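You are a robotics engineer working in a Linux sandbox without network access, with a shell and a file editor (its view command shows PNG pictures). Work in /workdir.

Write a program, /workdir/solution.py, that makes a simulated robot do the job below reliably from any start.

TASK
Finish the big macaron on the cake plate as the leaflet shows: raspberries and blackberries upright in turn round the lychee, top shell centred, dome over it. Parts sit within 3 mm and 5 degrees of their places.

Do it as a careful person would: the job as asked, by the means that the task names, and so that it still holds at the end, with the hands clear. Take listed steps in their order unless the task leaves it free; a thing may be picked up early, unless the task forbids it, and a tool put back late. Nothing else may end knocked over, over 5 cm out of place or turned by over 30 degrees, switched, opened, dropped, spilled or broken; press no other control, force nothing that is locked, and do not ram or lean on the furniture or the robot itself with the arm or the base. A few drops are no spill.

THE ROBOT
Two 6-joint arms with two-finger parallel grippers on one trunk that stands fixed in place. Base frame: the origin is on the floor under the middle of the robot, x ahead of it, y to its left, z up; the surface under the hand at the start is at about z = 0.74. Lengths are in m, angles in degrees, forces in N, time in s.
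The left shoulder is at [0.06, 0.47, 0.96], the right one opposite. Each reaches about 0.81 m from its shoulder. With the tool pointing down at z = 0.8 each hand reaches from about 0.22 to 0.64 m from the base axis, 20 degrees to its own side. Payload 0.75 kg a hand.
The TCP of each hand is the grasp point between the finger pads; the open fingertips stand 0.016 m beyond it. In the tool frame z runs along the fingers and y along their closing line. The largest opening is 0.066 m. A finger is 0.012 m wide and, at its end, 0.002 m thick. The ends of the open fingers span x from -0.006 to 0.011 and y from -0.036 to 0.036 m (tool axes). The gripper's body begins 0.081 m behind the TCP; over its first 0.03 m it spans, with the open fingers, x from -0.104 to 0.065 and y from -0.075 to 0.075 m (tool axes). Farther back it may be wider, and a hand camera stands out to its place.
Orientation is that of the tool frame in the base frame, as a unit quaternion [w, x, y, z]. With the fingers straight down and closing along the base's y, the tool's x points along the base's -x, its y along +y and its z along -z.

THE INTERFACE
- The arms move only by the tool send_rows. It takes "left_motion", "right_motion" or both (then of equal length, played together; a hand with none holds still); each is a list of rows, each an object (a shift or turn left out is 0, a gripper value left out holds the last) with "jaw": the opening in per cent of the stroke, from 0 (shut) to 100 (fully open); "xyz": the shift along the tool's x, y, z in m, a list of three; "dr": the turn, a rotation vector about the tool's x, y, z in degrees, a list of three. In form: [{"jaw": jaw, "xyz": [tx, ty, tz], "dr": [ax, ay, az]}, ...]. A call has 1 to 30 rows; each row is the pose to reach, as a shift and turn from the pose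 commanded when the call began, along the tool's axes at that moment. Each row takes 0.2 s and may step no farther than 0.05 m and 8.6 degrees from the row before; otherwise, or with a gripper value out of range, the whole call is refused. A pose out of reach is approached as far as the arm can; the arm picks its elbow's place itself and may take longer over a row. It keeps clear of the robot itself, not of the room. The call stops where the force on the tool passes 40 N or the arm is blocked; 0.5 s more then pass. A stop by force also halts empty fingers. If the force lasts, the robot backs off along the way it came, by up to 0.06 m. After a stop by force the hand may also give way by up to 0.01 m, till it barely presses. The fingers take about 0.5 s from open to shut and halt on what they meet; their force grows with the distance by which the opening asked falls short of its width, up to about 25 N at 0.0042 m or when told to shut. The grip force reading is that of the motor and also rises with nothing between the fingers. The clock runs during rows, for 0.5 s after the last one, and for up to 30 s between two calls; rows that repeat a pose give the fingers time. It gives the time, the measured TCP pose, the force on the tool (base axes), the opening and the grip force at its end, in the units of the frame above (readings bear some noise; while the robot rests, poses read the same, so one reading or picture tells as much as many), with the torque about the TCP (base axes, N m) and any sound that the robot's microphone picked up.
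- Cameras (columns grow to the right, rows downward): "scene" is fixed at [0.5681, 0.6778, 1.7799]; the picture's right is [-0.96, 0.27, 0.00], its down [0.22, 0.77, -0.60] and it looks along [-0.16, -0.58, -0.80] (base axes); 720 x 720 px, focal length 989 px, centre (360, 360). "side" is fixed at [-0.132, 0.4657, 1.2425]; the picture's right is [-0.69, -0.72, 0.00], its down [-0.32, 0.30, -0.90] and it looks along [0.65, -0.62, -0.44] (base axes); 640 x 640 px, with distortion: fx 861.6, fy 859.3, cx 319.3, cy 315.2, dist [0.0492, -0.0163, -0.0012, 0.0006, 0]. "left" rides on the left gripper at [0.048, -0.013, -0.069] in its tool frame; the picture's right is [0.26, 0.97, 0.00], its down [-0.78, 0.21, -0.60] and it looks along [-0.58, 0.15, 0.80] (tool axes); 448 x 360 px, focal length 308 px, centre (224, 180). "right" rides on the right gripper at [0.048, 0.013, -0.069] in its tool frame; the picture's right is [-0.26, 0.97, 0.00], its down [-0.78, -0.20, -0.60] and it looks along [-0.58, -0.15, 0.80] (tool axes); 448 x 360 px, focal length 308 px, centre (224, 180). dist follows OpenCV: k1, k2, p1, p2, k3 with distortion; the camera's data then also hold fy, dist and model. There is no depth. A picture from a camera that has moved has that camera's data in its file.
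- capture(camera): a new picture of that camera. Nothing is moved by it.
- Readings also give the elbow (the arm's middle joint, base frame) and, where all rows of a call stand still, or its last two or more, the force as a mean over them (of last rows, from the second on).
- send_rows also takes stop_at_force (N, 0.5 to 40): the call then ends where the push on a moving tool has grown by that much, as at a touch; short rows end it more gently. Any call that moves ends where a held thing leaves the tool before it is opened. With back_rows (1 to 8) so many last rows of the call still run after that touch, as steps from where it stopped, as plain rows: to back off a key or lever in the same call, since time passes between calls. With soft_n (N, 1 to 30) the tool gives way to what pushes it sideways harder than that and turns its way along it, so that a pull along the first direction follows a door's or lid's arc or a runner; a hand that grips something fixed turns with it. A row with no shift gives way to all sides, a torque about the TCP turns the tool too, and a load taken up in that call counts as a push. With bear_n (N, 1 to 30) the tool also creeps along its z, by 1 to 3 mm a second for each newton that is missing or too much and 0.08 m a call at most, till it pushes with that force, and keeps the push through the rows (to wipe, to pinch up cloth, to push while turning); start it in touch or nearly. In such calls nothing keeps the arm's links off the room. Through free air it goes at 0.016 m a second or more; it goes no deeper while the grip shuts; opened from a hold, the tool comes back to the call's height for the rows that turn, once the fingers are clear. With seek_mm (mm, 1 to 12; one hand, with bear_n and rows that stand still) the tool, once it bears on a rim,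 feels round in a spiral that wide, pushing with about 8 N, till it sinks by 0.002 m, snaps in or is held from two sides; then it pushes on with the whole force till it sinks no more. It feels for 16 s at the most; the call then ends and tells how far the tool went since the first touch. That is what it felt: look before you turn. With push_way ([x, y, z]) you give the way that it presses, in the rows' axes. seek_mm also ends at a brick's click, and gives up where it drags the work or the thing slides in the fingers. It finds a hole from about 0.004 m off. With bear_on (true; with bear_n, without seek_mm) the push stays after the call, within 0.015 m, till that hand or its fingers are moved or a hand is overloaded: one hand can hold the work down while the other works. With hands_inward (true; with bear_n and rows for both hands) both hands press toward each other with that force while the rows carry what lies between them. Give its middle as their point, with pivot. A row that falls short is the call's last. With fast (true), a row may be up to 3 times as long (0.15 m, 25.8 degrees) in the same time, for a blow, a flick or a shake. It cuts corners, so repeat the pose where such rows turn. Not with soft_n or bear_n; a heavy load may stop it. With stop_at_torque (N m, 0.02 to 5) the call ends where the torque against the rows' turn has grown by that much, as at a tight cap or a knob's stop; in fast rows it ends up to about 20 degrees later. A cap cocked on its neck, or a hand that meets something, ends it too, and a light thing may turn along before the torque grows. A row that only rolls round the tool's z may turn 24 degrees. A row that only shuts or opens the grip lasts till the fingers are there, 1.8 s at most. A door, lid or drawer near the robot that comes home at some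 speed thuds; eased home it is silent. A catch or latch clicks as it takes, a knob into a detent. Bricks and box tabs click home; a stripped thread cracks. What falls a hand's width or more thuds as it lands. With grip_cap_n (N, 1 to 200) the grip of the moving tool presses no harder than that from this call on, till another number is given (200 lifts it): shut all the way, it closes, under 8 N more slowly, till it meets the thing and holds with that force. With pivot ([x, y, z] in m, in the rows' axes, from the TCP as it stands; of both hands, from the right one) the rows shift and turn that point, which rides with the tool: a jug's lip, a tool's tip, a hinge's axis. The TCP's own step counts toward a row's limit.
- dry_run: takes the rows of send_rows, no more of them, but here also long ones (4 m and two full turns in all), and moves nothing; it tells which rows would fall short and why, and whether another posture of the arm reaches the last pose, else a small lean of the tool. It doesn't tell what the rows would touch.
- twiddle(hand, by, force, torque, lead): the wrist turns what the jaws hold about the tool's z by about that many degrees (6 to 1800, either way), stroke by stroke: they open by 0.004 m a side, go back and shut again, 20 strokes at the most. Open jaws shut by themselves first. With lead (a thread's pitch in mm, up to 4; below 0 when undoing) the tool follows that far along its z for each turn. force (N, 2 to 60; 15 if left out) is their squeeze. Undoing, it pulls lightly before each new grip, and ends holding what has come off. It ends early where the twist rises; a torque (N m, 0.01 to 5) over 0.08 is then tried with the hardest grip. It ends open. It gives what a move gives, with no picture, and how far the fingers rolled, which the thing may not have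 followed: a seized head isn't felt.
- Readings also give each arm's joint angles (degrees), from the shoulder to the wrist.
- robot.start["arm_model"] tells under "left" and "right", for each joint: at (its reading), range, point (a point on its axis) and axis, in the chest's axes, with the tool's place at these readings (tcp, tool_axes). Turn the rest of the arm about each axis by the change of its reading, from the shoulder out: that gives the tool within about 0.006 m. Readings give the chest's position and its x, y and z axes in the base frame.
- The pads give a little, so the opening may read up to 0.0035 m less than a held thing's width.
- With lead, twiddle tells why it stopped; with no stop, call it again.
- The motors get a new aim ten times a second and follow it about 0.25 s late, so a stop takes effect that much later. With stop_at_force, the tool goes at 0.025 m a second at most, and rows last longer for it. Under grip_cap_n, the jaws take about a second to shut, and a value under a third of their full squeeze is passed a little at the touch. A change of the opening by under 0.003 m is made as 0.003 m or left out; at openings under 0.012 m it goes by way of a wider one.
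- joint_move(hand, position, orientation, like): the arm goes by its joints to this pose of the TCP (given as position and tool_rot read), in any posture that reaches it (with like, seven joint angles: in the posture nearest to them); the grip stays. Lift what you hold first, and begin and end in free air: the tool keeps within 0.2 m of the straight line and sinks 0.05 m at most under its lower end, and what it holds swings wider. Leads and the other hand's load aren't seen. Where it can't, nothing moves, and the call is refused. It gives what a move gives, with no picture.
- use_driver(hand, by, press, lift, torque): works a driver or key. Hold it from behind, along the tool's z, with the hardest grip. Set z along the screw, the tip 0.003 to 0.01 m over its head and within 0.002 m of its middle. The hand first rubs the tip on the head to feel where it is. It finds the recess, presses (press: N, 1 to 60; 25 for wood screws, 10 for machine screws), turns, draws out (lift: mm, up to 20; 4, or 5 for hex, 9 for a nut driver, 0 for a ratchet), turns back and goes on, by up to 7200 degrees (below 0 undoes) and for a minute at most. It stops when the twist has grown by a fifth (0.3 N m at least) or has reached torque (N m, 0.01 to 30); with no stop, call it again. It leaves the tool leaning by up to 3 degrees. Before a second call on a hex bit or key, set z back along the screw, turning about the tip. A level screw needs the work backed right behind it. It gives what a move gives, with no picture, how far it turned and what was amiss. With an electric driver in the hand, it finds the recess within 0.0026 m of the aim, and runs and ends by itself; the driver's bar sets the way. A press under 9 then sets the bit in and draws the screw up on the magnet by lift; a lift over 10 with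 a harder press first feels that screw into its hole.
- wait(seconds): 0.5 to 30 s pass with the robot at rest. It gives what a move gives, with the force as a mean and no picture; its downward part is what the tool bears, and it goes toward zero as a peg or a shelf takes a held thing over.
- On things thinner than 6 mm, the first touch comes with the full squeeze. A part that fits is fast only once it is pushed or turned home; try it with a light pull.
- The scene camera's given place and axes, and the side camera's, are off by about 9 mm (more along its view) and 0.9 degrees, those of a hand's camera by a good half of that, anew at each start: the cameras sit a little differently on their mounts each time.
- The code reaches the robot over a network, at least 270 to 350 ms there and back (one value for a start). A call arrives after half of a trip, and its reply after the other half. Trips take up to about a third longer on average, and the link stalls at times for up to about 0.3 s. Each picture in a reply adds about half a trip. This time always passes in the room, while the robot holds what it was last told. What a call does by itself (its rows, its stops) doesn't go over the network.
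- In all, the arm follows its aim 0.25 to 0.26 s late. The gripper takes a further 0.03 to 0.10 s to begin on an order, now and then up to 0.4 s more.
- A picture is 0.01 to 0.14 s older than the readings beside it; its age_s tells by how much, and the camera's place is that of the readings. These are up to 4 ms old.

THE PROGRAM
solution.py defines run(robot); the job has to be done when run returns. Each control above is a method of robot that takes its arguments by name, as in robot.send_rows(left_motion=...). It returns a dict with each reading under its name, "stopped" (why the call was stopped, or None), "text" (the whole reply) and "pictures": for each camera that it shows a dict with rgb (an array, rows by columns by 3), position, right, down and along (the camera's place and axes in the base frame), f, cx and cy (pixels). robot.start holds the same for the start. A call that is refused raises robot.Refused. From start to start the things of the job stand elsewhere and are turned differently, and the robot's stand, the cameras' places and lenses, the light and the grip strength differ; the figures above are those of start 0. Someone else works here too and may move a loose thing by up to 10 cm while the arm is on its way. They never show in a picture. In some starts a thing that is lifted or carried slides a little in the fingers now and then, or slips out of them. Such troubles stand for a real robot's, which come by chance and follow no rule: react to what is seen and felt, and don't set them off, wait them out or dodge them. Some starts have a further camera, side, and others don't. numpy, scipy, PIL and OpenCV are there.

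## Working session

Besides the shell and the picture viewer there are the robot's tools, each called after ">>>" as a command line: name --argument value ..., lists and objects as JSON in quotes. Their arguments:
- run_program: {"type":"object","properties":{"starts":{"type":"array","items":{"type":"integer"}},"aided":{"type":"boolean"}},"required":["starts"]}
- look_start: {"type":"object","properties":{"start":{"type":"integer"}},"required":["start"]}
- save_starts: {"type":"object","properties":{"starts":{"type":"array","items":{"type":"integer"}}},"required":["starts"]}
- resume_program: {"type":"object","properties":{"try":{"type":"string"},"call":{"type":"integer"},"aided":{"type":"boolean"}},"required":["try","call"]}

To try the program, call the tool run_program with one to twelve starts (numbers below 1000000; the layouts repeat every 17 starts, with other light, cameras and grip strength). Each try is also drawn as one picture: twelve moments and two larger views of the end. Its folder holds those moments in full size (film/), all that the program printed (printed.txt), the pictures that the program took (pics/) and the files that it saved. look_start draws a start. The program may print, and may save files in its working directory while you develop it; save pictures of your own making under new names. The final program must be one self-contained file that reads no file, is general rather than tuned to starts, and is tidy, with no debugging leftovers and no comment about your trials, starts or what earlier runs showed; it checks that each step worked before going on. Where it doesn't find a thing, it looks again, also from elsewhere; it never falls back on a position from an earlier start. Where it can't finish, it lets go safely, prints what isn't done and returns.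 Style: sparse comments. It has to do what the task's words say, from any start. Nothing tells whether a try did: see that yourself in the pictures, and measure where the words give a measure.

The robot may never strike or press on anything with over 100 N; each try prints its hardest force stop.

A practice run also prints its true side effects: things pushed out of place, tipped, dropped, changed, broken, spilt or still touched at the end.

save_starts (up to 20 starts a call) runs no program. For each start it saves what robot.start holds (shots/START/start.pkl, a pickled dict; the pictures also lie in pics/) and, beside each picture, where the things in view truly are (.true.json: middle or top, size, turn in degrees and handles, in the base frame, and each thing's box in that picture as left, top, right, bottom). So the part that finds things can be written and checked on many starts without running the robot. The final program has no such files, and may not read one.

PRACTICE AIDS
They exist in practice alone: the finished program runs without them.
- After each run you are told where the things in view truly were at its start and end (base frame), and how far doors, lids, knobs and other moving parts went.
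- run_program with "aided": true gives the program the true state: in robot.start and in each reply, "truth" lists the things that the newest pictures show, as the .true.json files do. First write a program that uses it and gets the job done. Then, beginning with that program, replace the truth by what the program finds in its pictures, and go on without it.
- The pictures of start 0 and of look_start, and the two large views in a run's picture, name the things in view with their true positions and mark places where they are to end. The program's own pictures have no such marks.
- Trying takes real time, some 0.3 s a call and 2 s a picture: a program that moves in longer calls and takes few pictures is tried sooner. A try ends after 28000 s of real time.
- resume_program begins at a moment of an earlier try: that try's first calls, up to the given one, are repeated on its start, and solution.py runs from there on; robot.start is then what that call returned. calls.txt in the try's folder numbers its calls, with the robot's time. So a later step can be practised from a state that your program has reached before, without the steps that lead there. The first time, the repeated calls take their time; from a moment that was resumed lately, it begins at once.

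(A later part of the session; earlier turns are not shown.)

```bash
cd /workdir; cat src/g_job.py
```

```text
SURVEY_BEARINGS = {"left": (28, 45, 62), "right": (62, 45, 26, 5)}
# The sweeps of a search: shift of the bearings, reach, height and tilt of the hands.
SWEEPS = ((0, 0.3, 1.0, -3), (8, 0.3, 0.98, -24), (-6, 0.36, 0.97, 6))
# How far from its seat (mm) and from upright (degrees) a part may be seen before it is placed again.
PLAY = {RASPBERRY: (4.0, 8), BLACKBERRY: (4.0, 8), LYCHEE: (3.2, 5), SHELL: (2.0, 3.5), DOME: (2.2, 5)}
MOST_MOVES, MOST_TROUBLES = 60, 6


class Job:
    """Builds the macaron part by part, and maps the table afresh whenever a step goes wrong."""

    def __init__(self, robot):
        self.arms = [Arm(robot, side) for side in ("left", "right")]
        self.table = Table()
        self.courses, self.failures = [], []
        self.leg = self.attempt = None
        self.rejections = [0] * len(SEATS)

    def planner(self):
        return Planner(self.table, self.arms, self.failures)

    def nearest(self, p):
        return sorted(self.arms, key=lambda arm: gap(arm.chain.shoulder, p))

    def station(self, arm, inward, reach=0.3, z=1.0, tilt=-3):
        yaw = -inward * arm.mirror[1]
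        return arm.solve(at(arm.chain.shoulder + turn(UP * rad(yaw))[:, 0] * reach, z), facing(yaw, tilt))

    def go(self, arm, goal, width=None):
        path = self.planner().route(arm, goal, max(arm.width, width or 0))
        if path:
            arm.follow(path, width=width)

    def park(self, arm):
        if not arm.parked:
            self.go(arm, self.station(arm, 5, 0.27, tilt=0))
            arm.parked = True

    def travel(self, arm, goal, width=None):
        """Moves an arm through free air, after the other one has made way."""
        for other in self.arms:
            if other is not arm:
                self.park(other)
        arm.parked = False
        self.go(arm, goal, width)

    def sweep(self, shift, reach, z, tilt):
        """Pictures of the whole table from both hands."""
        views = []
        for arm in self.arms:
            for inward in SURVEY_BEARINGS[arm.side]:
                self.travel(arm, self.station(arm, inward + shift, reach, z, tilt), STROKE)
                views.append(arm.look())
        return views

    def look_from(self, target, options):
        arm, q = self.planner().viewpoint(target, options)
        if arm is None:
            return []
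        self.travel(arm, q, STROKE)
        return [arm.look()]

    def look_at(self, arm, thing, aside=0, tilt=0, distance=0.22):
        """A picture of a thing, as nearly from that side as the arm's reach allows."""
        return self.look_from(thing.p + UP * 0.02, [
            (arm, aside * share, tilt + more, distance + farther)
            for farther, more, share in itertools.product((0, 0.04, 0.08, 0.14), (0, 8, 16, 24), (1, 0.5))])

    def look_down(self, aside):
        """A picture of the plate, as nearly from straight above as a hand can get."""
        plate, riders = self.table.plate, self.table.riders()
        covered = any(part.kind is DOME for part in riders)
        target, distance = plate.p + UP * (0.06 if covered else 0.035), 0.24 if covered else 0.17
        turns = (0, 50, -50) if covered else (0, 50, -50, 100, -100, 140, -140)
        return self.look_from(target, [
            (arm, aside + more, tilt, distance + farther) for tilt, farther, more, arm
            in itertools.product((-22, -13, 0, 12, 24), (0, 0.04), turns, self.nearest(plate.p))])

    def read(self, views):
        self.table.read([view.arm.place_camera(view) for view in views])
        dbg('map', [(t.kind.name[:4], (t.p * 1e3).round().astype(int).tolist()) for t in self.table.things() + [self.table.dish] if t])

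    def note_landmarks(self, view):
        for kind in BERRIES:
            for match in view.find(kind, self.table.dish.p, 0.13, DISH_FLOOR, rise=0.01):
                if match.merit() > 0.6 and match.seen > 0.9:
                    view.arm.note(view, kind, match.p, UP * kind.middle, DISH_FLOOR + kind.middle, 0.025)
        for rough in view.find(PLATE, self.table.plate.p, 0.12, TABLE, rise=0.01, most=2)[:1]:
            scratch = Table()
            scratch.plate = Thing(PLATE, rough.p, rough.R)
            match = scratch.fit_plate(view, search=True, rise=0.003, lean=3)
            dbg('  plate', match.p, match.seen, match.support, np.degrees(turn_of(match.R)))
            if match.seen > 0.7 and match.support > 0.7:
                for point in ring(8) * 0.06 + UP * 0.025:
                    view.arm.note(view, PLATE, match.p, match.R @ point, TABLE + 0.025, 0.015)

    def calibrate(self, arm):
        """Looks at the dish and the plate from several sides to find the errors of the arm's readings."""
        near, far = sorted((self.table.dish, self.table.plate), key=lambda thing: gap(thing.p, arm.chain.shoulder))
        views = []
        for thing, aside, tilt, distance in ((near, 0, 5, 0.3), (near, 35, 0, 0.24), (near, -35, 0, 0.24),
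                                             (near, 0, 22, 0.22), (near, 0, 0, 0.19), (far, 0, 10, 0.25)):
            for view in self.look_at(arm, thing, aside, tilt, distance):
                views.append(view)
                self.note_landmarks(view)
                if arm.sightings:
                    arm.calibrate_joints()
                    dbg('cal', arm.side, len(arm.sightings), len(arm.landmarks), np.degrees(arm.joint_error), arm.lift * 1e3)
        if len({sighting[1] for sighting in arm.sightings}) < 3:
            raise Trouble(f"the {arm.side} camera saw too little to be calibrated")
        return views

    def align_arms(self, views):
        """Sets the two shoulder joints' zeros so that both hands see the large things in one place."""
        views, pairs = [view.arm.place_camera(view) for view in views], []
        for kind in (PLATE, DISH, SHELL):
            seen = [self.table.candidates([view for view in views if view.arm is arm], kind) for arm in self.arms]
            if all(seen) and gap(seen[0][0].p, seen[1][0].p) < 0.07:
                pairs.append([things[0].p for things in seen])

        def misses(x):
            turned = [[p + np.cross(arm.chain.axes[0], p - arm.chain.shoulder) * rad(change)
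                       for arm, p, change in zip(self.arms, pair, x)] for pair in pairs]
            return np.concatenate([x / 2] + [(left - right)[:2] / 0.004 for left, right in turned])

        for arm, change in zip(self.arms, least_squares(misses, np.zeros(2), loss="soft_l1").x):
            arm.joint_error[0] += rad(change)
        dbg('align', misses(np.zeros(2))[2:] * 4, [np.degrees(arm.joint_error[0]) for arm in self.arms], misses(np.degrees([arm.joint_error[0] for arm in self.arms]))[2:] * 4)

    def prepare(self):
        """Finds the things, calibrates both arms on them and lays down the order of the work."""
        table = self.table
        for arm in self.arms[::-1]:
            arm.swing(self.station(arm, 5, 0.27, tilt=0))
            arm.parked = True
        views = self.sweep(*SWEEPS[0])
        for arm in self.arms:
            own = [view for view in views if view.arm is arm]
            for inward in (30, 45, 15):
                self.travel(arm, self.station(arm, inward, tilt=-20), 0.036)
                if arm.calibrate_mount(own[-2:] + [arm.look()]):
                    break
            else:
                raise Trouble(f"the {arm.side} camera doesn't see its fingers")
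        self.read(views)
        for sweep in SWEEPS[1:]:
            if not (table.plate and table.dish):
                views += self.sweep(*sweep)
                self.read(views)
        if not (table.plate and table.dish):
            raise Trouble("the cake plate or the fruit dish can't be found")
        for arm in self.arms[::-1]:
            views += self.calibrate(arm)
        self.align_arms(views)
        self.read(views)
        self.review()
        outward = bearing(table.plate.p - self.nearest(table.plate.p)[0].chain.shoulder)
        first = int(abs(wrap(bearing(table.plate.R[:, 0]) - outward, 90)) > 22.5)
        self.courses = [(RASPBERRY, range(first, 8, 2)), (BLACKBERRY, range(1 - first, 8, 2)),
                        (LYCHEE, [CENTRE]), (SHELL, [TOP]), (DOME, [COVER])]

    def review(self):
        """Maps the table afresh, and looks again from elsewhere while a part is missing."""
        table, views = self.table, []
        for sweep, aside in zip(SWEEPS, (0, 35, -35)):
            views += self.sweep(*sweep)
            self.read(views)
            if any(part.kind in FRUIT for part in table.loose) or table.lacking():
                views += self.look_at(self.nearest(table.dish.p)[0], table.dish, aside, -8)
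                self.read(views)
            if self.inspect() and not table.lacking():
                return
        table.vanished.clear()
        raise Trouble("not found: " + (", ".join(kind.name for kind in table.lacking()) or PLATE.name))

    def sits(self, view, k):
        """Whether the view shows the part of seat k upright and in its place."""
        part = self.table.seated[k]
        seen = self.table.sight(view, part, 0.008)
        if seen is None:
            return False
        part.p, part.R = seen.p, seen.R if part.kind in BERRIES else part.R
        offset, lean = PLAY[part.kind]
        offset = max(offset, min(3.0, offset + 0.3 * self.rejections[k]))
        dbg('  sits', k, part.kind.name, gap(part.p, self.table.seat(k)) * 1e3, seen.lean())
        return gap(part.p, self.table.seat(k)) < offset * MM and seen.lean() < lean

    def inspect(self):
        """Checks the plate from above; parts that don't sit right count as loose again. False if it isn't seen."""
        table = self.table
        for kind, seats in self.undone()[:1]:
            for k, part in itertools.product(seats, table.loose[:]):
                if part.kind is kind and k not in table.seated and gap(part.p, table.seat(k)) < 0.004:
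                    table.loose.remove(part)
                    table.seated[k] = part
        widest = max([LYCHEE.radius] + [part.kind.radius for part in table.riders()])
        doubtful = [k for k, part in table.seated.items() if widest in (LYCHEE.radius, part.kind.radius)]
        views = []
        for aside in (0, 30, -30):
            for view in self.look_down(aside):
                if table.track_plate(view, search=True):
                    views.append(view)
                    doubtful = [k for k in doubtful if not self.sits(view, k)]
            if views and not doubtful:
                break
        if not views:
            return False
        for k in doubtful:
            table.loose.append(table.seated.pop(k))
            self.rejections[k] += 1
            dbg('TROUBLE unseated', k)
        for part in [part for part in table.loose if table.on_plate(part.p)]:
            part.p = at(part.p, table.floor(part.kind, part.p))
            seen = next(filter(None, (table.sight(view, part, 0.008) for view in views[::-1])), None)
            if seen:
                part.p, part.R = seen.p, seen.R
            else:
                table.loose.remove(part)
        for view in views[::-1]:
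            table.find_strays(view)
        dbg('TRUTH', truth_report())
        return True

    def locate(self, view, thing, half=0.0):
        """Puts a part's place on the map right from a close view; False if it isn't seen there."""
        if self.table.on_plate(thing.p):
            self.table.track_plate(view, drift=0.003)
        seen = self.table.sight(view, thing, half)
        if seen:
            thing.p, thing.R = seen.p, seen.R
            return True
        return thing.kind in BERRIES and self.table.on_cream(thing.p) and view.coloured(thing.kind, thing.p) > 0.8

    def grasp(self, leg, R, base):
        """Closes the jaws on the part; the view of it in the fingers if it is held well, else they open again."""
        arm, thing, grip = leg.arm, leg.thing, leg.thing.kind.grip
        if not self.locate(arm.look(), thing):
            raise Trouble(f"the {thing.kind.name} isn't between the fingers")
        rise = self.table.headroom(thing.kind, thing.p)
        arm.bring(base, thing.p + UP * (rise + 0.3 * MM if rise else -0.3 * MM), R, 1.0 * MM, 1.2 * MM)
        arm.set_jaws(0, grip.force)
        view = arm.look()
        if not self.locate(view, thing):
            across = arm.pose()[1][:, 1]
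            thing.p = thing.p + across * (across @ (arm.where(base) - thing.p))
        miss = arm.where(base) - thing.p - UP * rise
        dbg(' closed', arm.width, miss * 1e3, thing.lean())
        if abs(arm.width - grip.width) < 0.005 and norm(miss) < 0.2 * grip.width:
            return view
        arm.set_jaws(grip.width + leg.pick.spare)
        return None

    def pick(self, leg):
        """Takes the part and lifts it; None if it turns out to lean otherwise than was planned for."""
        arm, thing, kind, table = leg.arm, leg.thing, leg.thing.kind, self.table
        R, base = facing(leg.pick.yaw, leg.pick.tilt), kind.grip.base(leg.pick.tilt)
        axis = thing.R[:, 2] if thing.lean() > LEANING else UP
        self.attempt = Attempt(arm, thing.p, leg.pick)
        self.travel(arm, arm.solve(thing.p + watch_offset(R, HOVER) - R @ base, R), kind.grip.width + leg.pick.spare)
        if not self.locate(arm.look(), thing, 0.015):
            table.vanished.append(thing)
            raise Trouble(f"the {kind.name} isn't where it was")
        if angle(thing.R[:, 2], axis) > LEANING + 2:
            return None
        low = thing.p + UP * (table.headroom(kind, thing.p) + 0.002)
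        arm.follow(arm.line(base, R, thing.p + UP * HOVER, low), 0.6)
        view = next(filter(None, (self.grasp(leg, R, base) for _ in range(3))), None)
        if view is None:
            raise Trouble(f"the {kind.name} wasn't caught")
        arm.hold(thing)
        table.loose.remove(thing)
        rise = kind.grip.hover if kind is DOME and table.on_plate(thing.p) else HOVER
        arm.follow(arm.line(arm.load.centre, R, thing.centre(), thing.centre() + UP * rise)[1:], 0.6)
        return view

    def check_load(self, arm, view, clear):
        """Measures the part in the fingers; against a cluttered ground only whether it has slid down in them."""
        held = arm.carried()
        kind = held.kind
        if arm.width < kind.grip.width - 0.006:
            raise Trouble(f"the {kind.name} has slipped out")
        sideways = 0.0006 if clear else 0.0002
        match = max((view.fit(kind.outlines, held.base() - UP * slide, held.R, 0.002, 0.003, drift=sideways)
                     for slide in (0, 0.003, 0.006)), key=lambda match: match.merit() - 15 * norm(match.p - held.base()))
        dbg(' in hand', (match.p - held.base()) * 1e3, match.seen, match.support, arm.width)
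        if match.good(0.3) and (clear or match.p[2] < held.base()[2] - 1.5 * MM):
            arm.hold(match.thing(kind))

    def aim(self, leg, first):
        """Looks at the load and at its goal, and tells where that is."""
        arm, goal = leg.arm, leg.goal
        view = arm.look()
        self.check_load(arm, view, first and leg.thing.kind is not LYCHEE)
        if goal.seat is not None:
            tracked = self.table.track_plate(view, arm.carried(), drift=0.02 if first else 0.001)
            if first and not tracked:
                tracked = self.table.track_plate(view, arm.carried(), search=True)
            if tracked is False or first and not tracked:
                raise Trouble("the plate isn't where it was")
            return self.table.seat(goal.seat)
        view = view.without([arm.carried()])
        if first and any(gap(match.p, goal.p) < 0.022 for kind in FRUIT for match in view.find(kind, goal.p, 0.03, goal.p[2])):
            raise Trouble("the resting place is taken")
        return goal.p

    def put(self, leg, view=None):
        """Sets the part in the hand down at its goal, and draws the hand back to where it sees it."""
        arm, goal, kind, table = leg.arm, leg.goal, leg.thing.kind, self.table
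        R, grip = facing(leg.put.yaw, leg.put.tilt), kind.grip
        self.attempt = Attempt(arm, goal.p, leg.put)

        def foot():
            return arm.load.centre - R.T @ UP * kind.middle

        q = self.planner().lookout(leg, view) if goal.seat == TOP else None
        self.travel(arm, arm.solve(goal.p + watch_offset(R, grip.hover) - R @ foot(), R) if q is None else q)
        target = self.aim(leg, True)
        way = arm.line(foot(), R, target + UP * grip.hover, target + UP * 0.009)
        arm.follow((way[:1] if q is None else self.planner().route(arm, way[0], arm.width)) + way[1:], 0.6)
        target = self.aim(leg, False)
        held = Thing(kind, target, R @ arm.load.R if kind in BERRIES else np.eye(3))
        tips = (hand_points(arm.width) - foot()) @ R[2]
        drop = max(grip.drop + max(0, target[2] - held.points()[:, 2].min()), table.lowest(target) - tips.min())
        arm.bring(foot(), target + UP * drop, R, 0.7 * MM, 1.3 * MM)
        point = foot()
        thing = Thing(kind, at(arm.where(point), target[2]), held.R)
        dbg(' down', (arm.where(point) - target) * 1e3, drop * 1e3, RELEASE(arm, point, target))
        arm.set_jaws(arm.width + grip.release)
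        arm.load = None
        if goal.seat is None:
            table.loose.append(thing)
        else:
            table.seated[goal.seat] = thing
        arm.follow(arm.line(point, R, target + UP * drop, target + UP * HOVER)[1:]
                   + [arm.solve(target + watch_offset(R, HOVER) - R @ point, R)], 0.6)
        return thing

    def choose(self, kind, seats):
        """The next leg towards filling the seats; what lies in the way on the plate is set aside first."""
        table, planner = self.table, self.planner()
        leg = planner.next_leg([part for part in table.loose if part.kind is kind], [Goal(table.seat(k), k) for k in seats])
        for part in sorted(table.loose, key=lambda part: -part.kind.height):
            if leg.arm is None and table.on_plate(part.p):
                leg = (planner.righting_leg(part) if part.lean() > LYING
                       else planner.leg(part, part, planner.resting_places(part)[:20]))
        if leg.arm is None:
            raise Trouble(f"no {kind.name} can be brought to the plate")
        dbg('plan', leg.cost, leg.arm.side, leg.thing.kind.name, leg.thing.p, round(leg.thing.lean()), 'pick', np.round(leg.pick, 3), 'put', np.round(leg.put, 3), 'seat', leg.goal.seat, leg.goal.p)
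        return leg

    def serve(self, kind, seats):
        """Moves one part towards the free seats and checks how it has come to rest."""
        table = self.table
        self.leg = leg = self.choose(kind, [k for k in seats if k not in table.seated])
        view = self.pick(leg)
        if view is None:
            return
        part = self.put(leg, view)
        if leg.goal.seat is None:
            if not self.locate(leg.arm.look(), part, 0.015):
                raise Trouble(f"the {part.kind.name} isn't where it was put")
            return
        if any(k not in table.seated for k in seats):
            view = leg.arm.look()
            if table.track_plate(view) and self.sits(view, leg.goal.seat):
                return
        if not self.inspect() or table.lacking():
            raise Trouble(f"the {kind.name} isn't to be seen on the plate")
        if leg.goal.seat not in table.seated:
            self.failures.append(self.attempt)

    def withdraw(self):
        """Lifts the hands clear after a failed step, and sets down what they still hold."""
        for arm in self.arms:
            if arm.parked:
                continue
            if arm.load is None and arm.width < BERRY_GRIP.width + 0.003:
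                arm.set_jaws(BERRY_GRIP.width + BERRY_GRIP.release)
            z = arm.pose()[0][2]
            top = 0.96 if arm.load and arm.load.kind is DOME else 0.87
            arm.follow([arm.raised(arm.q, height) for height in np.arange(z, max(top, z + 0.02), 0.03) + 0.03], 0.6)
            arm.swing(arm.q)
            if arm.load and arm.width < arm.load.kind.grip.width - 0.006:
                arm.load = None
            if arm.load:
                self.put(self.planner().way_back(self.leg))

    def let_go(self, arm):
        """The last resort: lowers the part in the hand onto whatever is under it."""
        if arm.load is None:
            return
        for _ in range(20):
            (p, R), room = arm.pose(), self.planner().clearance(arm, arm.q, arm.width)
            if room < MM:
                break
            arm.follow([arm.solve(p - UP * min(0.03, room + MM), R)], 0.5)
        arm.set_jaws(arm.width + arm.load.kind.grip.release)
        arm.load = None
        arm.follow([arm.raised(arm.q, arm.pose()[0][2] + 0.04)], 0.6)

    def undone(self):
        return [(kind, seats) for kind, seats in self.courses if any(k not in self.table.seated for k in seats)]

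    def work(self):
        """Goes on till the job is done, or till several steps in a row have failed with no part gained."""
        trouble, troubles, record = None, 0, 0
        for _ in range(MOST_MOVES):
            self.attempt = None
            try:
                if trouble:
                    self.withdraw()
                if not self.courses:
                    self.prepare()
                elif trouble:
                    self.review()
                trouble = None
                if not self.undone():
                    break
                self.serve(*self.undone()[0])
            except Trouble as error:
                dbg('TROUBLE', error)
                trouble, troubles = str(error), troubles + 1
                self.failures += [self.attempt] if self.attempt else []
                if troubles >= MOST_TROUBLES:
                    break
            if len(self.table.seated) > record:
                record, troubles = len(self.table.seated), 0
        self.finish(trouble)

    def finish(self, trouble):
        """Leaves the hands empty and clear, and tells what isn't done."""
        steps = [self.withdraw] if trouble else []
        steps += [functools.partial(self.let_go, arm) for arm in self.arms]
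        for step in steps + [functools.partial(self.park, arm) for arm in self.arms]:
            try:
                step()
            except Trouble as more:
                print(f"While clearing the hands: {more}.")
        left = [kind.name for kind, _ in self.undone()] if self.courses else ["everything"]
        if left or trouble:
            print(f"Not done: {', '.join(left) or 'the last check'}" + (f" ({trouble})." if trouble else "."))
        else:
            print("The macaron is finished and under its dome.")


def run(robot):
    Job(robot).work()
```

```bash
cd /workdir; cat src/a_kin.py src/b_things.py src/d_arm.py
```

```text
"""Finishes the berry macaron: berries, lychee, top shell and dome, guided by the hand cameras."""
import copy
import functools
import itertools
from collections import namedtuple

import cv2
import numpy as np
from scipy.ndimage import map_coordinates
from scipy.optimize import least_squares
from scipy.spatial.transform import Rotation

rad = np.radians
norm = np.linalg.norm
MM = 1e-3
UP = np.array([0.0, 0.0, 1.0])
JOINTS = [0, 1, 3, 4, 5, 6]


def turn(vector):
    return cv2.Rodrigues(np.asarray(vector, float))[0]


def turn_of(matrix):
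    return cv2.Rodrigues(np.asarray(matrix, float))[0].ravel()


def tidy(matrix):
    u, _, v = np.linalg.svd(np.asarray(matrix, float))
    return u @ v


def wrap(value, period=360.0):
    return (value + period / 2) % period - period / 2


def ring(n, phase=0.0):
    a = phase + np.arange(n) * 2 * np.pi / n
    return np.stack([np.cos(a), np.sin(a), 0 * a], 1)


def at(xy, z):
    return np.array([xy[0], xy[1], z])


def gap(a, b):
    return float(np.hypot(a[0] - b[0], a[1] - b[1]))


def bearing(vector):
    return float(np.degrees(np.arctan2(vector[1], vector[0])))


def angle(a, b):
    """Degrees between two unit vectors."""
    return float(np.degrees(np.arccos(np.clip(a @ b, -1, 1))))


def facing(yaw, tilt=0.0):
    """Tool axes with a level closing line; the fingertips lean towards yaw by tilt."""
    return turn([0, 0, rad(yaw)]) @ turn([0, -rad(tilt), 0]) @ np.diag([-1.0, 1.0, -1.0])


class Chain:
    """Kinematics of one arm."""

    def __init__(self, start, side):
        model = start["arm_model"][side]
        origin, axes = np.array(start["chest position"]), np.array(start["chest axes"]).T
        self.home = rad(model["at"])[JOINTS]
        self.limits = rad(model["range"])[JOINTS]
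        self.points = np.array(model["point"])[JOINTS] @ axes.T + origin
        self.axes = np.array(model["axis"])[JOINTS] @ axes.T
        self.axes /= norm(self.axes, axis=1)[:, None]
        self.p = axes @ np.array(model["tcp"]) + origin
        self.R = tidy(axes @ np.array(model["tool_axes"]).T)
        self.shoulder = self.points[1]

    def frames(self, q):
        R, t, points, axes = np.eye(3), np.zeros(3), [], []
        for point, axis, change in zip(self.points, self.axes, q - self.home):
            points.append(R @ point + t)
            axes.append(R @ axis)
            R = R @ turn(axis * change)
            t = points[-1] - R @ point
        return R @ self.p + t, R @ self.R, np.array(points), np.array(axes)

    def pose(self, q):
        return self.frames(q)[:2]

    def jacobian(self, q):
        p, R, points, axes = self.frames(q)
        return p, R, np.vstack([np.cross(axes, p - points).T, axes.T])

    def seed(self, p, R):
        """Closed-form joint angles with the elbow up, or None out of reach."""
        elbow, wrist = self.points[2], self.points[4]
        was, now = wrist - self.shoulder, p + R @ self.R.T @ (wrist - self.p) - self.shoulder
        a, b = norm(elbow - self.shoulder), norm(wrist - elbow)
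        if not abs(a - b) + 0.02 < norm(now) < a + b - 0.002:
            return None

        def angles(w):
            d = norm(w)
            return np.array([rad(bearing(w)) * np.sign(self.axes[0, 2]),
                             -np.arcsin(w[2] / d) - np.arccos((a * a + d * d - b * b) / (2 * a * d)),
                             -np.arccos((a * a + b * b - d * d) / (2 * a * b))])

        q = self.home.copy()
        q[:3] += wrap(angles(now) - angles(was), 2 * np.pi)
        axes = self.frames(q)[3]
        along, across = axes[3] * np.sign(self.axes[3] @ (wrist - elbow)), axes[4]
        below = np.cross(across, along)
        q[3] -= np.arctan2(R[:, 2] @ across, R[:, 2] @ below) * np.sign(np.cross(across, below) @ axes[3])
        q[4] = np.arccos(np.clip(R[:, 2] @ along, -1, 1))
        _, reached, _, axes = self.frames(q)
        q[5] = wrap(q[5] + turn_of(R @ reached.T) @ axes[5], 2 * np.pi)
        return q

    def solve(self, p, R, q):
        q = q.copy()
        for _ in range(30):
            pp, RR, J = self.jacobian(q)
            error = np.r_[p - pp, turn_of(R @ RR.T)]
            if np.abs(error).max() < 2e-5:
                return q
            step = np.linalg.solve(J.T @ J + 1e-7 * np.eye(6), J.T @ error)
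            q += step / max(1.0, np.abs(step).max() / 0.3)
        return None


TABLE = 0.740
DISH_FLOOR = TABLE + 0.004
TRUNK_FRONT, TRUNK_TOP = 0.168, 0.87
WELL_RING, WELL_FLOOR, CREAM_TOP = 0.03205, 0.030, 0.035
STROKE, PAD_X, TIP_Z = 0.066, 0.0033, 0.0167


def lathe(profile, n=48):
    """Surface points of a round thing from (radius, height) pairs in mm."""
    profile = np.array(profile, float)
    return (ring(n) * profile[:, :1, None] + UP * profile[:, 1:, None]).reshape(-1, 3) * MM


def ramp(value, low, high):
    return np.clip((value - low) / (high - low), 0, 1)


class Outline:
    """A convex outline, sampled at count points, with the picture channels that may rise across it and by how much."""

    def __init__(self, points, count, **rises):
        self.points, self.count, self.rises = points, count, rises


class Grip:
    """How a part is held, in mm: its width, the fingertips' height on it, how deep it sits between the pads, how
    much wider the jaws go to let go, and how high above its place it arrives and is let go. The force is in N."""

    def __init__(self, *sizes, force):
        self.width, self.low, self.depth, self.release, self.hover, self.drop = np.array(sizes) * MM
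        self.force = force

    def base(self, tilt):
        """Where the base of the upright part lies in the tool frame."""
        height = self.low + 0.005 * abs(np.sin(rad(tilt))) + self.depth * np.cos(rad(tilt))
        return np.array([PAD_X, 0, TIP_Z - self.depth]) - facing(0, tilt)[2] * height


class Kind:
    """A sort of part. solids are (radius, top, rounding) in mm, the gripped one first;
    blob and middle are the radius and height of the patch that has its colour."""

    def __init__(self, name, solids, blob, middle, colour, outlines, grip=None, yaws=(0,)):
        self.name, self.colour, self.outlines, self.grip, self.yaws = name, colour, outlines, grip, yaws
        self.solids, self.blob, self.middle = np.array(solids) * MM, blob * MM, middle * MM
        self.radius, self.height = self.solids[:, :2].max(0)
        radius, top, rounding = solids[-1]
        self.hull = lathe([(radius, 0), (radius, top - rounding), (radius - rounding, top), (radius / 2, 0)], 24)


class Thing:
    """A part on the map: p is the point of the floor under its centre, R its turn about that centre."""

    def __init__(self, kind, p, R=np.eye(3)):
        self.kind, self.p, self.R = kind, p, R

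    def centre(self):
        return self.p + UP * self.kind.middle

    def base(self):
        return self.centre() - self.R[:, 2] * self.kind.middle

    def points(self):
        return self.kind.outlines[0].points @ self.R.T + self.base()

    def lean(self):
        return angle(self.R[:, 2], UP)


BERRY_SHAPE = lathe([(6.7, 0.4), (7.9, 2), (8.6, 3.6), (9.0, 5), (9.3, 8), (9.14, 10.8), (8.65, 13.3),
                     (7.85, 15.5), (6.75, 17.4), (5.4, 18.9), (3.8, 20.1), (1.5, 20.9)], 32)
LYCHEE_SHAPE = lathe([(10.3, 0.4), (11.8, 2.3), (12.7, 4.2), (13.3, 6), (13.7, 9.5), (13.4, 11.6),
                      (12.5, 13.8), (11.0, 16), (9.1, 18), (7.5, 19)], 32)
SHELL_SHAPE = lathe([(45.5, 0.5), (45.9, 4), (45, 8), (39, 11.5), (30, 14)], 72)
ROSE_SHAPE = lathe([(11.9, 17), (13.15, 22), (13.8, 28), (9.2, 33)])
KNOB_SHAPE = lathe([(10.6, 92.2), (11.6, 103), (11.6, 114), (10.35, 116)])
DISH_SHAPE = np.vstack([lathe([(14, 11), (13, 2)], 32) + corner for corner in ring(4, np.pi / 4) * 0.1004])
WELLS = ring(8) * WELL_RING
BERRY_GRIP = Grip(18.2, 4.8, 3, 7, 28, 1.5, force=4)

RASPBERRY = Kind("raspberry", [(9.4, 21, 9)], 9.5, 10, lambda v: ramp(v.rg, 0.4, 0.7),
                 [Outline(BERRY_SHAPE, 48, green=0.13)], BERRY_GRIP)
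BLACKBERRY = Kind("blackberry", [(9.4, 21, 9)], 9.5, 10,
                  lambda v: ramp(v.green, 0.75, 0.5) * ramp(v.rg, 0.3, 0.12) * ramp(v.gb, -0.08, -0.2),
                  [Outline(BERRY_SHAPE, 48, green=0.13)], BERRY_GRIP)
LYCHEE = Kind("lychee", [(13.7, 19, 8)], 13.7, 10,
              lambda v: ramp(v.gb, -0.31, -0.22) * ramp(v.rg, -0.05, -0.11) * ramp(v.green, 0.6, 0.9),
              [Outline(LYCHEE_SHAPE, 48, cool=0.022, warm=0.1)], Grip(26.5, 5.5, 3, 5, 28, 1.5, force=4))
SHELL = Kind("top shell", [(14, 33, 4), (46, 16, 8)], 46, 8, lambda v: ramp(v.rg - v.gb, 0.33, 0.5),
             [Outline(SHELL_SHAPE, 72, unpink=0.06), Outline(ROSE_SHAPE, 40, unred=0.1)],
             Grip(26, 19, 6, 12, 20, 3, force=5))
DOME = Kind("dome", [(12, 116, 2), (66, 93, 40)], 12, 107, lambda v: ramp(v.gb, 0.12, 0.35),
            [Outline(KNOB_SHAPE, 48, cool=0.08)], Grip(22.5, 100, 7, 14, 88, 2.2, force=22))
PLATE = Kind("cake plate", [(45.5, 35, 0), (60, 17, 0), (78, 10, 0)], 78, 12,
             lambda v: ramp(v.gb, -0.07, -0.16) * ramp(v.green, 0.4, 0.6),
             [Outline(lathe([(78.05, 10.2), (77.9, 5.1)], 120), 96, warm=0.06)])
DISH = Kind("fruit dish", [(85, 4, 0)], 90, 5, PLATE.colour, [Outline(DISH_SHAPE, 96, warm=0.06)],
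            yaws=range(0, 90, 15))
BERRIES = (RASPBERRY, BLACKBERRY)
FRUIT = BERRIES + (LYCHEE,)
LYCHEE_ON_CREAM = Outline(LYCHEE_SHAPE, 64, dark=0.3)
CREAM_EDGE = Outline(lathe([(44.4, 35), (44.4, 30.8)], 96), 64, cool=0.025)
WELL_EDGES = ([Outline(lathe([(11.1, 35)], 32) + well, 20, light=0.04) for well in WELLS]
              + [Outline(lathe([(15.7, 35)], 32), 28, light=0.04)])


CAMERA_P = np.array([47.8, -12.6, -69.0]) * MM
CAMERA_R = tidy([[0.256, -0.77575, -0.57678], [0.96667, 0.2054, 0.15275], [0.0, -0.59667, 0.8025]])
# Silhouette lines of a finger in the tool frame (mm): start, direction, sampled stretch, outward side.
FINGER_LINES = [((-1.6, 0.05, 16.7), (9.9, 0, 0), (0.15, 0.85, 10), 1),
                ((-1.6, 0.05, 16.7), (-0.356, 0.098, -1), (2, 45, 24), -1),
                ((8.27, 1.86, 16.7), (0.203, 0.437, -1), (2, 35, 24), 1)]
MOUNT_SPREAD = np.array([4, 3, 5, 0.35, 0.35, 0.35])
JOINT_SPREAD = np.array([0.6, 0.7, 0.7, 1.5, 0.8, 3.0])
# A part in the hand: its centre and axes in the tool frame.
Load = namedtuple("Load", "kind centre R")
Landmark = namedtuple("Landmark", "kind p spoke")


class Trouble(Exception):
    """A step did not work out."""


def patch(a, b, c, d, step):
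    """Points over the four-sided face a-b-d-c, given in mm."""
    a, b, c, d = (np.array(corner, float) for corner in (a, b, c, d))
    u = np.linspace(0, 1, int(max(norm(b - a), norm(d - c)) / step) + 2)[:, None, None]
    v = np.linspace(0, 1, int(max(norm(c - a), norm(d - b)) / step) + 2)[:, None]
    return ((a + (b - a) * u) * (1 - v) + (c + (d - c) * u) * v).reshape(-1, 3) * MM


FINGER = np.vstack([patch((-2, 0, 16.7), (8.5, 0, 16.7), (-9, 1, -3), (12.5, 1, -3), 4),
                    patch((-2, 2, 16.7), (8.5, 2, 16.7), (-9, 10, -3), (12.5, 10.5, -3), 4),
                    patch((-9, 10, -3), (12.5, 10.5, -3), (-27, 34, -60), (25, 34, -60), 16),
                    patch((-9, 1, -3), (12.5, 1, -3), (-27, 6, -60), (25, 6, -60), 22),
                    patch((25, 8, -60), (25, 30, -60), (66, 12, -78), (66, 30, -78), 16)])
BODY = np.vstack([patch((-25, -76, -76), (25, -76, -76), (-25, 76, -76), (25, 76, -76), 20),
                  patch((42, -20, -63), (42, 20, -63), (62, -20, -74), (62, 20, -74), 16),
                  patch((-40, -24, -84), (-40, 24, -84), (-104, -24, -98), (-104, 24, -98), 20),
                  patch((-128, -24, -120), (-128, 24, -120), (-118, -24, -150), (-118, 24, -150), 25)])


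def hand_points(width):
    finger = FINGER + [0, width / 2, 0]
    return np.vstack([finger, finger * [1, -1, 1], BODY])


class Arm:
    """One arm with its camera. Poses and joint angles are the true ones, as far as they are calibrated."""

    def __init__(self, robot, side):
        self.robot, self.side = robot, side
        self.chain = Chain(robot.start, side)
        self.mirror = np.array([1, 1 if side == "left" else -1, 1])
        self.joint_error, self.mount, self.finger_mount, self.lift = np.zeros(6), np.zeros(6), np.zeros(6), 0.0
        self.drag = np.zeros((2, 6))
        self.sightings, self.landmarks = [], []
        self.wood = (0.0, None)
        self.load, self.parked = None, False
        self.read(robot.start)
        self.aim = self.motors + self.lag(self.q, 0)

    def read(self, reply):
        w, x, y, z = reply[self.side + "_tool_rot"]
        q = rad(reply[self.side + "_joint angles"])[JOINTS]
        p, R, J = self.chain.jacobian(q)
        error = np.r_[reply[self.side + "_position"] - p, turn_of(Rotation.from_quat([x, y, z, w]).as_matrix() @ R.T)]
        weight = np.repeat([0.05 * MM, rad(0.07)], 3) ** -2.0
        self.motors = q + np.linalg.solve(J.T * weight @ J + np.eye(6) / rad(0.15) ** 2, J.T * weight @ error)
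        self.width = reply[self.side + "_grip_width"]

    @property
    def q(self):
        return self.motors + self.joint_error

    def pose(self, q=None):
        p, R = self.chain.pose(self.q if q is None else q)
        return p + UP * self.lift, R

    def where(self, point):
        p, R = self.pose()
        return p + R @ point

    def joints_for(self, p, R, exact=True):
        """Joint angles for a tool pose, or None out of range; rough ones, for planning, leave more to spare."""
        p = p - UP * self.lift
        q = self.chain.seed(p, R)
        if q is not None and exact:
            q = self.chain.solve(p, R, q)
        if q is None:
            return None
        motors, (low, high), spare = np.degrees(q - self.joint_error), np.degrees(self.chain.limits).T, not exact
        ok = (np.all(motors > low + 4 + 4 * spare) and np.all(motors < high - 0.6 - 1.2 * spare)
              and motors[4] > 9 + 4 * spare and abs(motors[3]) < 112 - 14 * spare)
        return q if ok else None

    def outline(self, q, width):
        """Points on the hand and under the forearm."""
        p, R, points, _ = self.chain.frames(q)
        forearm = np.linspace(points[4], points[2], 8) - UP * 0.045
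        return np.vstack([hand_points(width) @ R.T + p, forearm]) + UP * self.lift

    def raised(self, q, z):
        """The posture q with the tool lifted to the height z, and drawn in where the reach demands it."""
        p, R = self.pose(q)
        inward = at(self.chain.shoulder - p, 0)
        options = (self.joints_for(at(p + inward * share, z), R) for share in np.arange(0, 0.4, 0.03))
        return next((option for option in options if option is not None), q) if z > p[2] else q

    def hold(self, thing):
        p, R = self.pose()
        self.load = Load(thing.kind, R.T @ (thing.centre() - p), R.T @ thing.R)

    def carried(self, q=None):
        """The part in the hand, in the base frame."""
        p, R = self.pose(q)
        return Thing(self.load.kind, p + R @ self.load.centre - UP * self.load.kind.middle, R @ self.load.R)

    def lag(self, q, way):
        """How far the command has to lead each joint that moves this way (-1, 0 or 1)."""
        p, R, points, _ = self.chain.frames(q)
        out = at(points[4] - points[1], 0)
        out /= norm(out)
        load = (0.5 * points[2] + points[4] + 0.65 * (p - 0.12 * R[:, 2]) - 2.15 * points[1]) @ out
        sag = rad([-0.05, 0.26 - 1.66 * load, -0.4, 0.0, 0.02, -0.07])
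        friction = rad([0.13, 0.26 + 0.6 * load, 0.4, 0.09, 0.21, 0.13])
        return sag + way * friction + (self.drag[0] * (1 - way) + self.drag[1] * (1 + way)) / 2

    def call(self, name, **arguments):
        try:
            reply = getattr(self.robot, name)(**arguments)
        except self.robot.Refused as refusal:
            raise Trouble(f"{name} was refused: {refusal}") from None
        self.read(reply)
        if reply["stopped"] or "short by" in reply["text"]:
            self.aim = self.motors
            raise Trouble(f"the {self.side} arm stopped: {reply['stopped'] or 'out of reach'}")

    def send(self, aims, width=None, **options):
        for first in range(0, len(aims), 30):
            p0, R0 = self.chain.pose(self.aim)
            rows = [{"xyz": (R0.T @ (p - p0)).tolist(), "dr": np.degrees(turn_of(R0.T @ R)).tolist()}
                    for p, R in map(self.chain.pose, aims[first:first + 30])]
            if width is not None:
                rows[0]["jaw"] = float(np.clip(100 * width / STROKE, 0, 100))
            self.call("send_rows", **{self.side + "_motion": rows}, **options)
            self.aim = aims[first:first + 30][-1]

    def swing(self, q):
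        """Goes to a posture in free air by the robot's own joint move, which also sets the commanded pose."""
        aim = q + self.lag(q, 0) - self.joint_error
        p, R = self.chain.pose(aim)
        x, y, z, w = Rotation.from_matrix(R).as_quat().tolist()
        self.call("joint_move", hand=self.side, position=p.tolist(), orientation=[w, x, y, z],
                  like=np.degrees(np.insert(aim, 2, 0)).tolist())
        self.aim = aim

    def follow(self, goals, pace=1.0, width=None, joints=True):
        """Runs through joint goals, easing in and out, with the joints' sag and friction made up for."""
        start = self.q
        path = [start]
        for goal in goals:
            origin = path[-1]
            rates = np.array([self.chain.jacobian(q)[2] @ (goal - origin) for q in np.linspace(origin, goal, 5)])
            size = max(norm(rates[:, :3], axis=1).max() / 0.024, norm(rates[:, 3:], axis=1).max() / rad(4.4),
                       np.abs(goal - origin).max() / rad(6))
            shares = np.linspace(0, 1, int(np.ceil(size / pace + 1e-6)) + 1)[1:]
            path += [origin + (goal - origin) * u * u * (3 - 2 * u) for u in shares]
        way, aims = np.zeros(6), []
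        for before, after in zip(path, path[1:]):
            moving = (np.abs(after - before) > rad(0.02)) & joints
            previous, way = way, np.where(moving, np.sign(after - before), way)
            if (way != previous)[:3].any():
                aims.append(before + self.lag(before, way))
            aims.append(after + self.lag(after, way))
        rest = path[-1] + self.lag(path[-1], 0)
        self.send([aim - self.joint_error for aim in aims + [aims[-1], aims[-1], rest]], width)
        short = np.clip(path[-1] - self.q, -rad(0.6), rad(0.6))
        self.drag += 0.25 * short * np.array([way < 0, way > 0])

    def solve(self, p, R):
        q = self.joints_for(p, R)
        if q is None:
            raise Trouble(f"the {self.side} arm can't reach {np.round(p, 3)}")
        return q

    def line(self, point, R, start, end):
        """Postures that take a point of the tool along a straight line."""
        return [self.solve(p - R @ point, R) for p in np.linspace(start, end, int(norm(end - start) / 0.035) + 2)]

    def bring(self, point, target, R, across, height):
        """Brings a point of the tool to a target close by; the wrist alone takes up the last bit."""
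        for attempt in range(9):
            miss = target - self.where(point)
            askew = norm(turn_of(self.pose()[1] @ R.T))
            slack = 1 + 0.1 * attempt
            if norm(miss[:2]) < across * slack and abs(miss[2]) < height * slack and askew < rad(2.5):
                return
            J = self.chain.jacobian(self.q)[2]
            wrist = (J[:3] + np.cross(J[3:].T, self.pose()[1] @ point).T)[:, 3:5]
            trim = np.linalg.solve(wrist[:2].T @ wrist[:2] + 0.02 ** 2 * np.eye(2), wrist[:2].T @ miss[:2])
            left = miss - wrist @ trim
            if askew + norm(trim) < rad(2.3) and abs(left[2]) < height * slack and norm(left[:2]) < across / 2:
                self.follow([self.q + np.r_[0, 0, 0, trim, 0]], joints=np.arange(6) > 2)
            else:
                self.follow([self.solve(target - R @ point, R)], 0.4)
        raise Trouble(f"the {self.side} hand doesn't get to its place")

    def set_jaws(self, width, force=None):
        options = {} if force is None else {"grip_cap_n": force}
        self.send([self.aim] * 2, width, **options)

    def camera_on_tool(self, mount):
        flip = np.diag(self.mirror)
        return (CAMERA_P * self.mirror + mount[:3] * MM,
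                flip @ CAMERA_R @ np.diag(self.mirror[[1, 0, 2]]) @ turn(rad(mount[3:])))

    def place_camera(self, view):
        """Gives a view of this arm its camera pose as now calibrated, and hides the robot in it."""
        (p, R), (offset, axes) = self.pose(view.motors + self.joint_error), self.camera_on_tool(self.mount)
        view.p, view.R = p + R @ offset, R @ axes
        view.hidden = np.zeros_like(view.hidden)
        view.hide_trunk()
        corners = np.array([np.add(start, np.multiply(way, t)) for start, way, _, _ in FINGER_LINES[1:] for t in (0, 66)])
        for side in (-1, 1):
            view.hide((corners * MM + [0, view.width / 2, 0]) * [1, side, 1] @ R.T + p)
        return view

    def look(self):
        picture = self.robot.capture(camera=self.side)["pictures"][self.side]
        self.wood = max(self.wood, wood_colour(picture["rgb"]), key=lambda wood: wood[0] + (wood[1] is not None))
        view = View(picture, self.wood[1])
        view.arm, view.motors, view.width = self, self.motors, self.width
        return self.place_camera(view)

    def calibrate_mount(self, views):
        """Finds where the camera sits on the hand from the fingers' silhouettes."""
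        def pixels(view, points, mount):
            offset, axes = self.camera_on_tool(mount)
            return view.pixels((points - offset) @ axes)

        lines = []
        for view in map(copy.copy, views):
            view.hidden = np.zeros_like(view.hidden)
            for side in (-1, 1):
                for start, way, stretch, outward in FINGER_LINES:
                    points = (np.add(start, np.outer(np.linspace(*stretch), way)) * MM + [0, view.width / 2, 0])
                    lines.append((view, points * [1, side, 1], np.multiply(way, [MM, side * MM, MM]), side * outward))
        mount = self.finger_mount
        for span in (30, 20, 12, 6, 3, 2):
            marks = []
            for view, points, way, outward in lines:
                uv = pixels(view, points, mount)
                along = pixels(view, points + 0.05 * way, mount) - uv
                normals = along[:, ::-1] * [outward, -outward] / norm(along, axis=1)[:, None]
                edges, found, _ = view.edges("finger", uv, normals, span, 0.12)
                marks.append((view, points[found], edges[found], normals[found]))

            def misses(x):
                return np.concatenate([((pixels(view, points, x) - edges) * normals).sum(1)
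                                       for view, points, edges, normals in marks] + [0.5 * x / MOUNT_SPREAD])

            result = least_squares(misses, mount, loss="cauchy", f_scale=max(0.4, span / 5), max_nfev=10)
            mount = result.x
        self.finger_mount = self.mount = mount
        return np.sum(np.abs(result.fun) < 0.7) > 55 * len(views)

    def note(self, view, kind, p, spoke, z, depth_share):
        """Keeps for the calibration the sighting of a point of known height z, at spoke from a thing's base p."""
        local, spot = (p + spoke - view.p) @ view.R, view.slide(p + spoke, z)
        known = [k for k, mark in enumerate(self.landmarks)
                 if mark.kind is kind and max(gap(mark.p, spot), gap(mark.spoke, spoke)) < 0.02]
        if not known:
            self.landmarks.append(Landmark(kind, spot, spoke))
        landmark = known[0] if known else len(self.landmarks) - 1
        sight = np.outer(local, local) / (local @ local)
        across = 0.25 * MM + 0.001 * norm(local)
        weight = (np.eye(3) - sight) / across + sight / (across + depth_share * norm(local))
        self.sightings.append((landmark, tuple(view.motors), local, weight, z))

    def calibrate_joints(self):
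        """Fits the joints' zero errors so that every landmark stays put and at its height."""
        index, postures, local, weight, z = map(np.array, zip(*self.sightings))
        postures, posture = np.unique(postures, axis=0, return_inverse=True)

        def adopt(x):
            self.joint_error, self.lift = rad(x[:6]), x[6] * MM
            self.mount = self.finger_mount + x[7:]

        def misses(x):
            adopt(x)
            offset, axes = self.camera_on_tool(self.mount)
            p, R = (np.array(part)[posture] for part in zip(*[self.pose(q + self.joint_error) for q in postures]))
            points = p + np.einsum("nij,nj->ni", R, offset + local @ axes.T) - np.outer(z, UP)
            W = weight @ (R @ axes).transpose(0, 2, 1)
            info = (W.transpose(0, 2, 1) @ W)[:, :2]
            A, b = np.zeros((index.max() + 1, 2, 2)), np.zeros((index.max() + 1, 2, 1))
            np.add.at(A, index, info[..., :2])
            np.add.at(b, index, info @ points[..., None])
            places = np.linalg.solve(A, b)[..., 0]
            self.landmarks = [mark._replace(p=place) for mark, place in zip(self.landmarks, places)]
            points[:, :2] -= places[index]
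            return np.r_[(W @ points[..., None]).ravel(), x / np.r_[JOINT_SPREAD, 1.5, 0.3, 0.3, 0.4, 0.15, 0.15, 0.15]]

        x = np.r_[np.degrees(self.joint_error), self.lift / MM, self.mount - self.finger_mount]
        misses(least_squares(misses, x, loss="soft_l1", f_scale=1.5, max_nfev=25).x)
```

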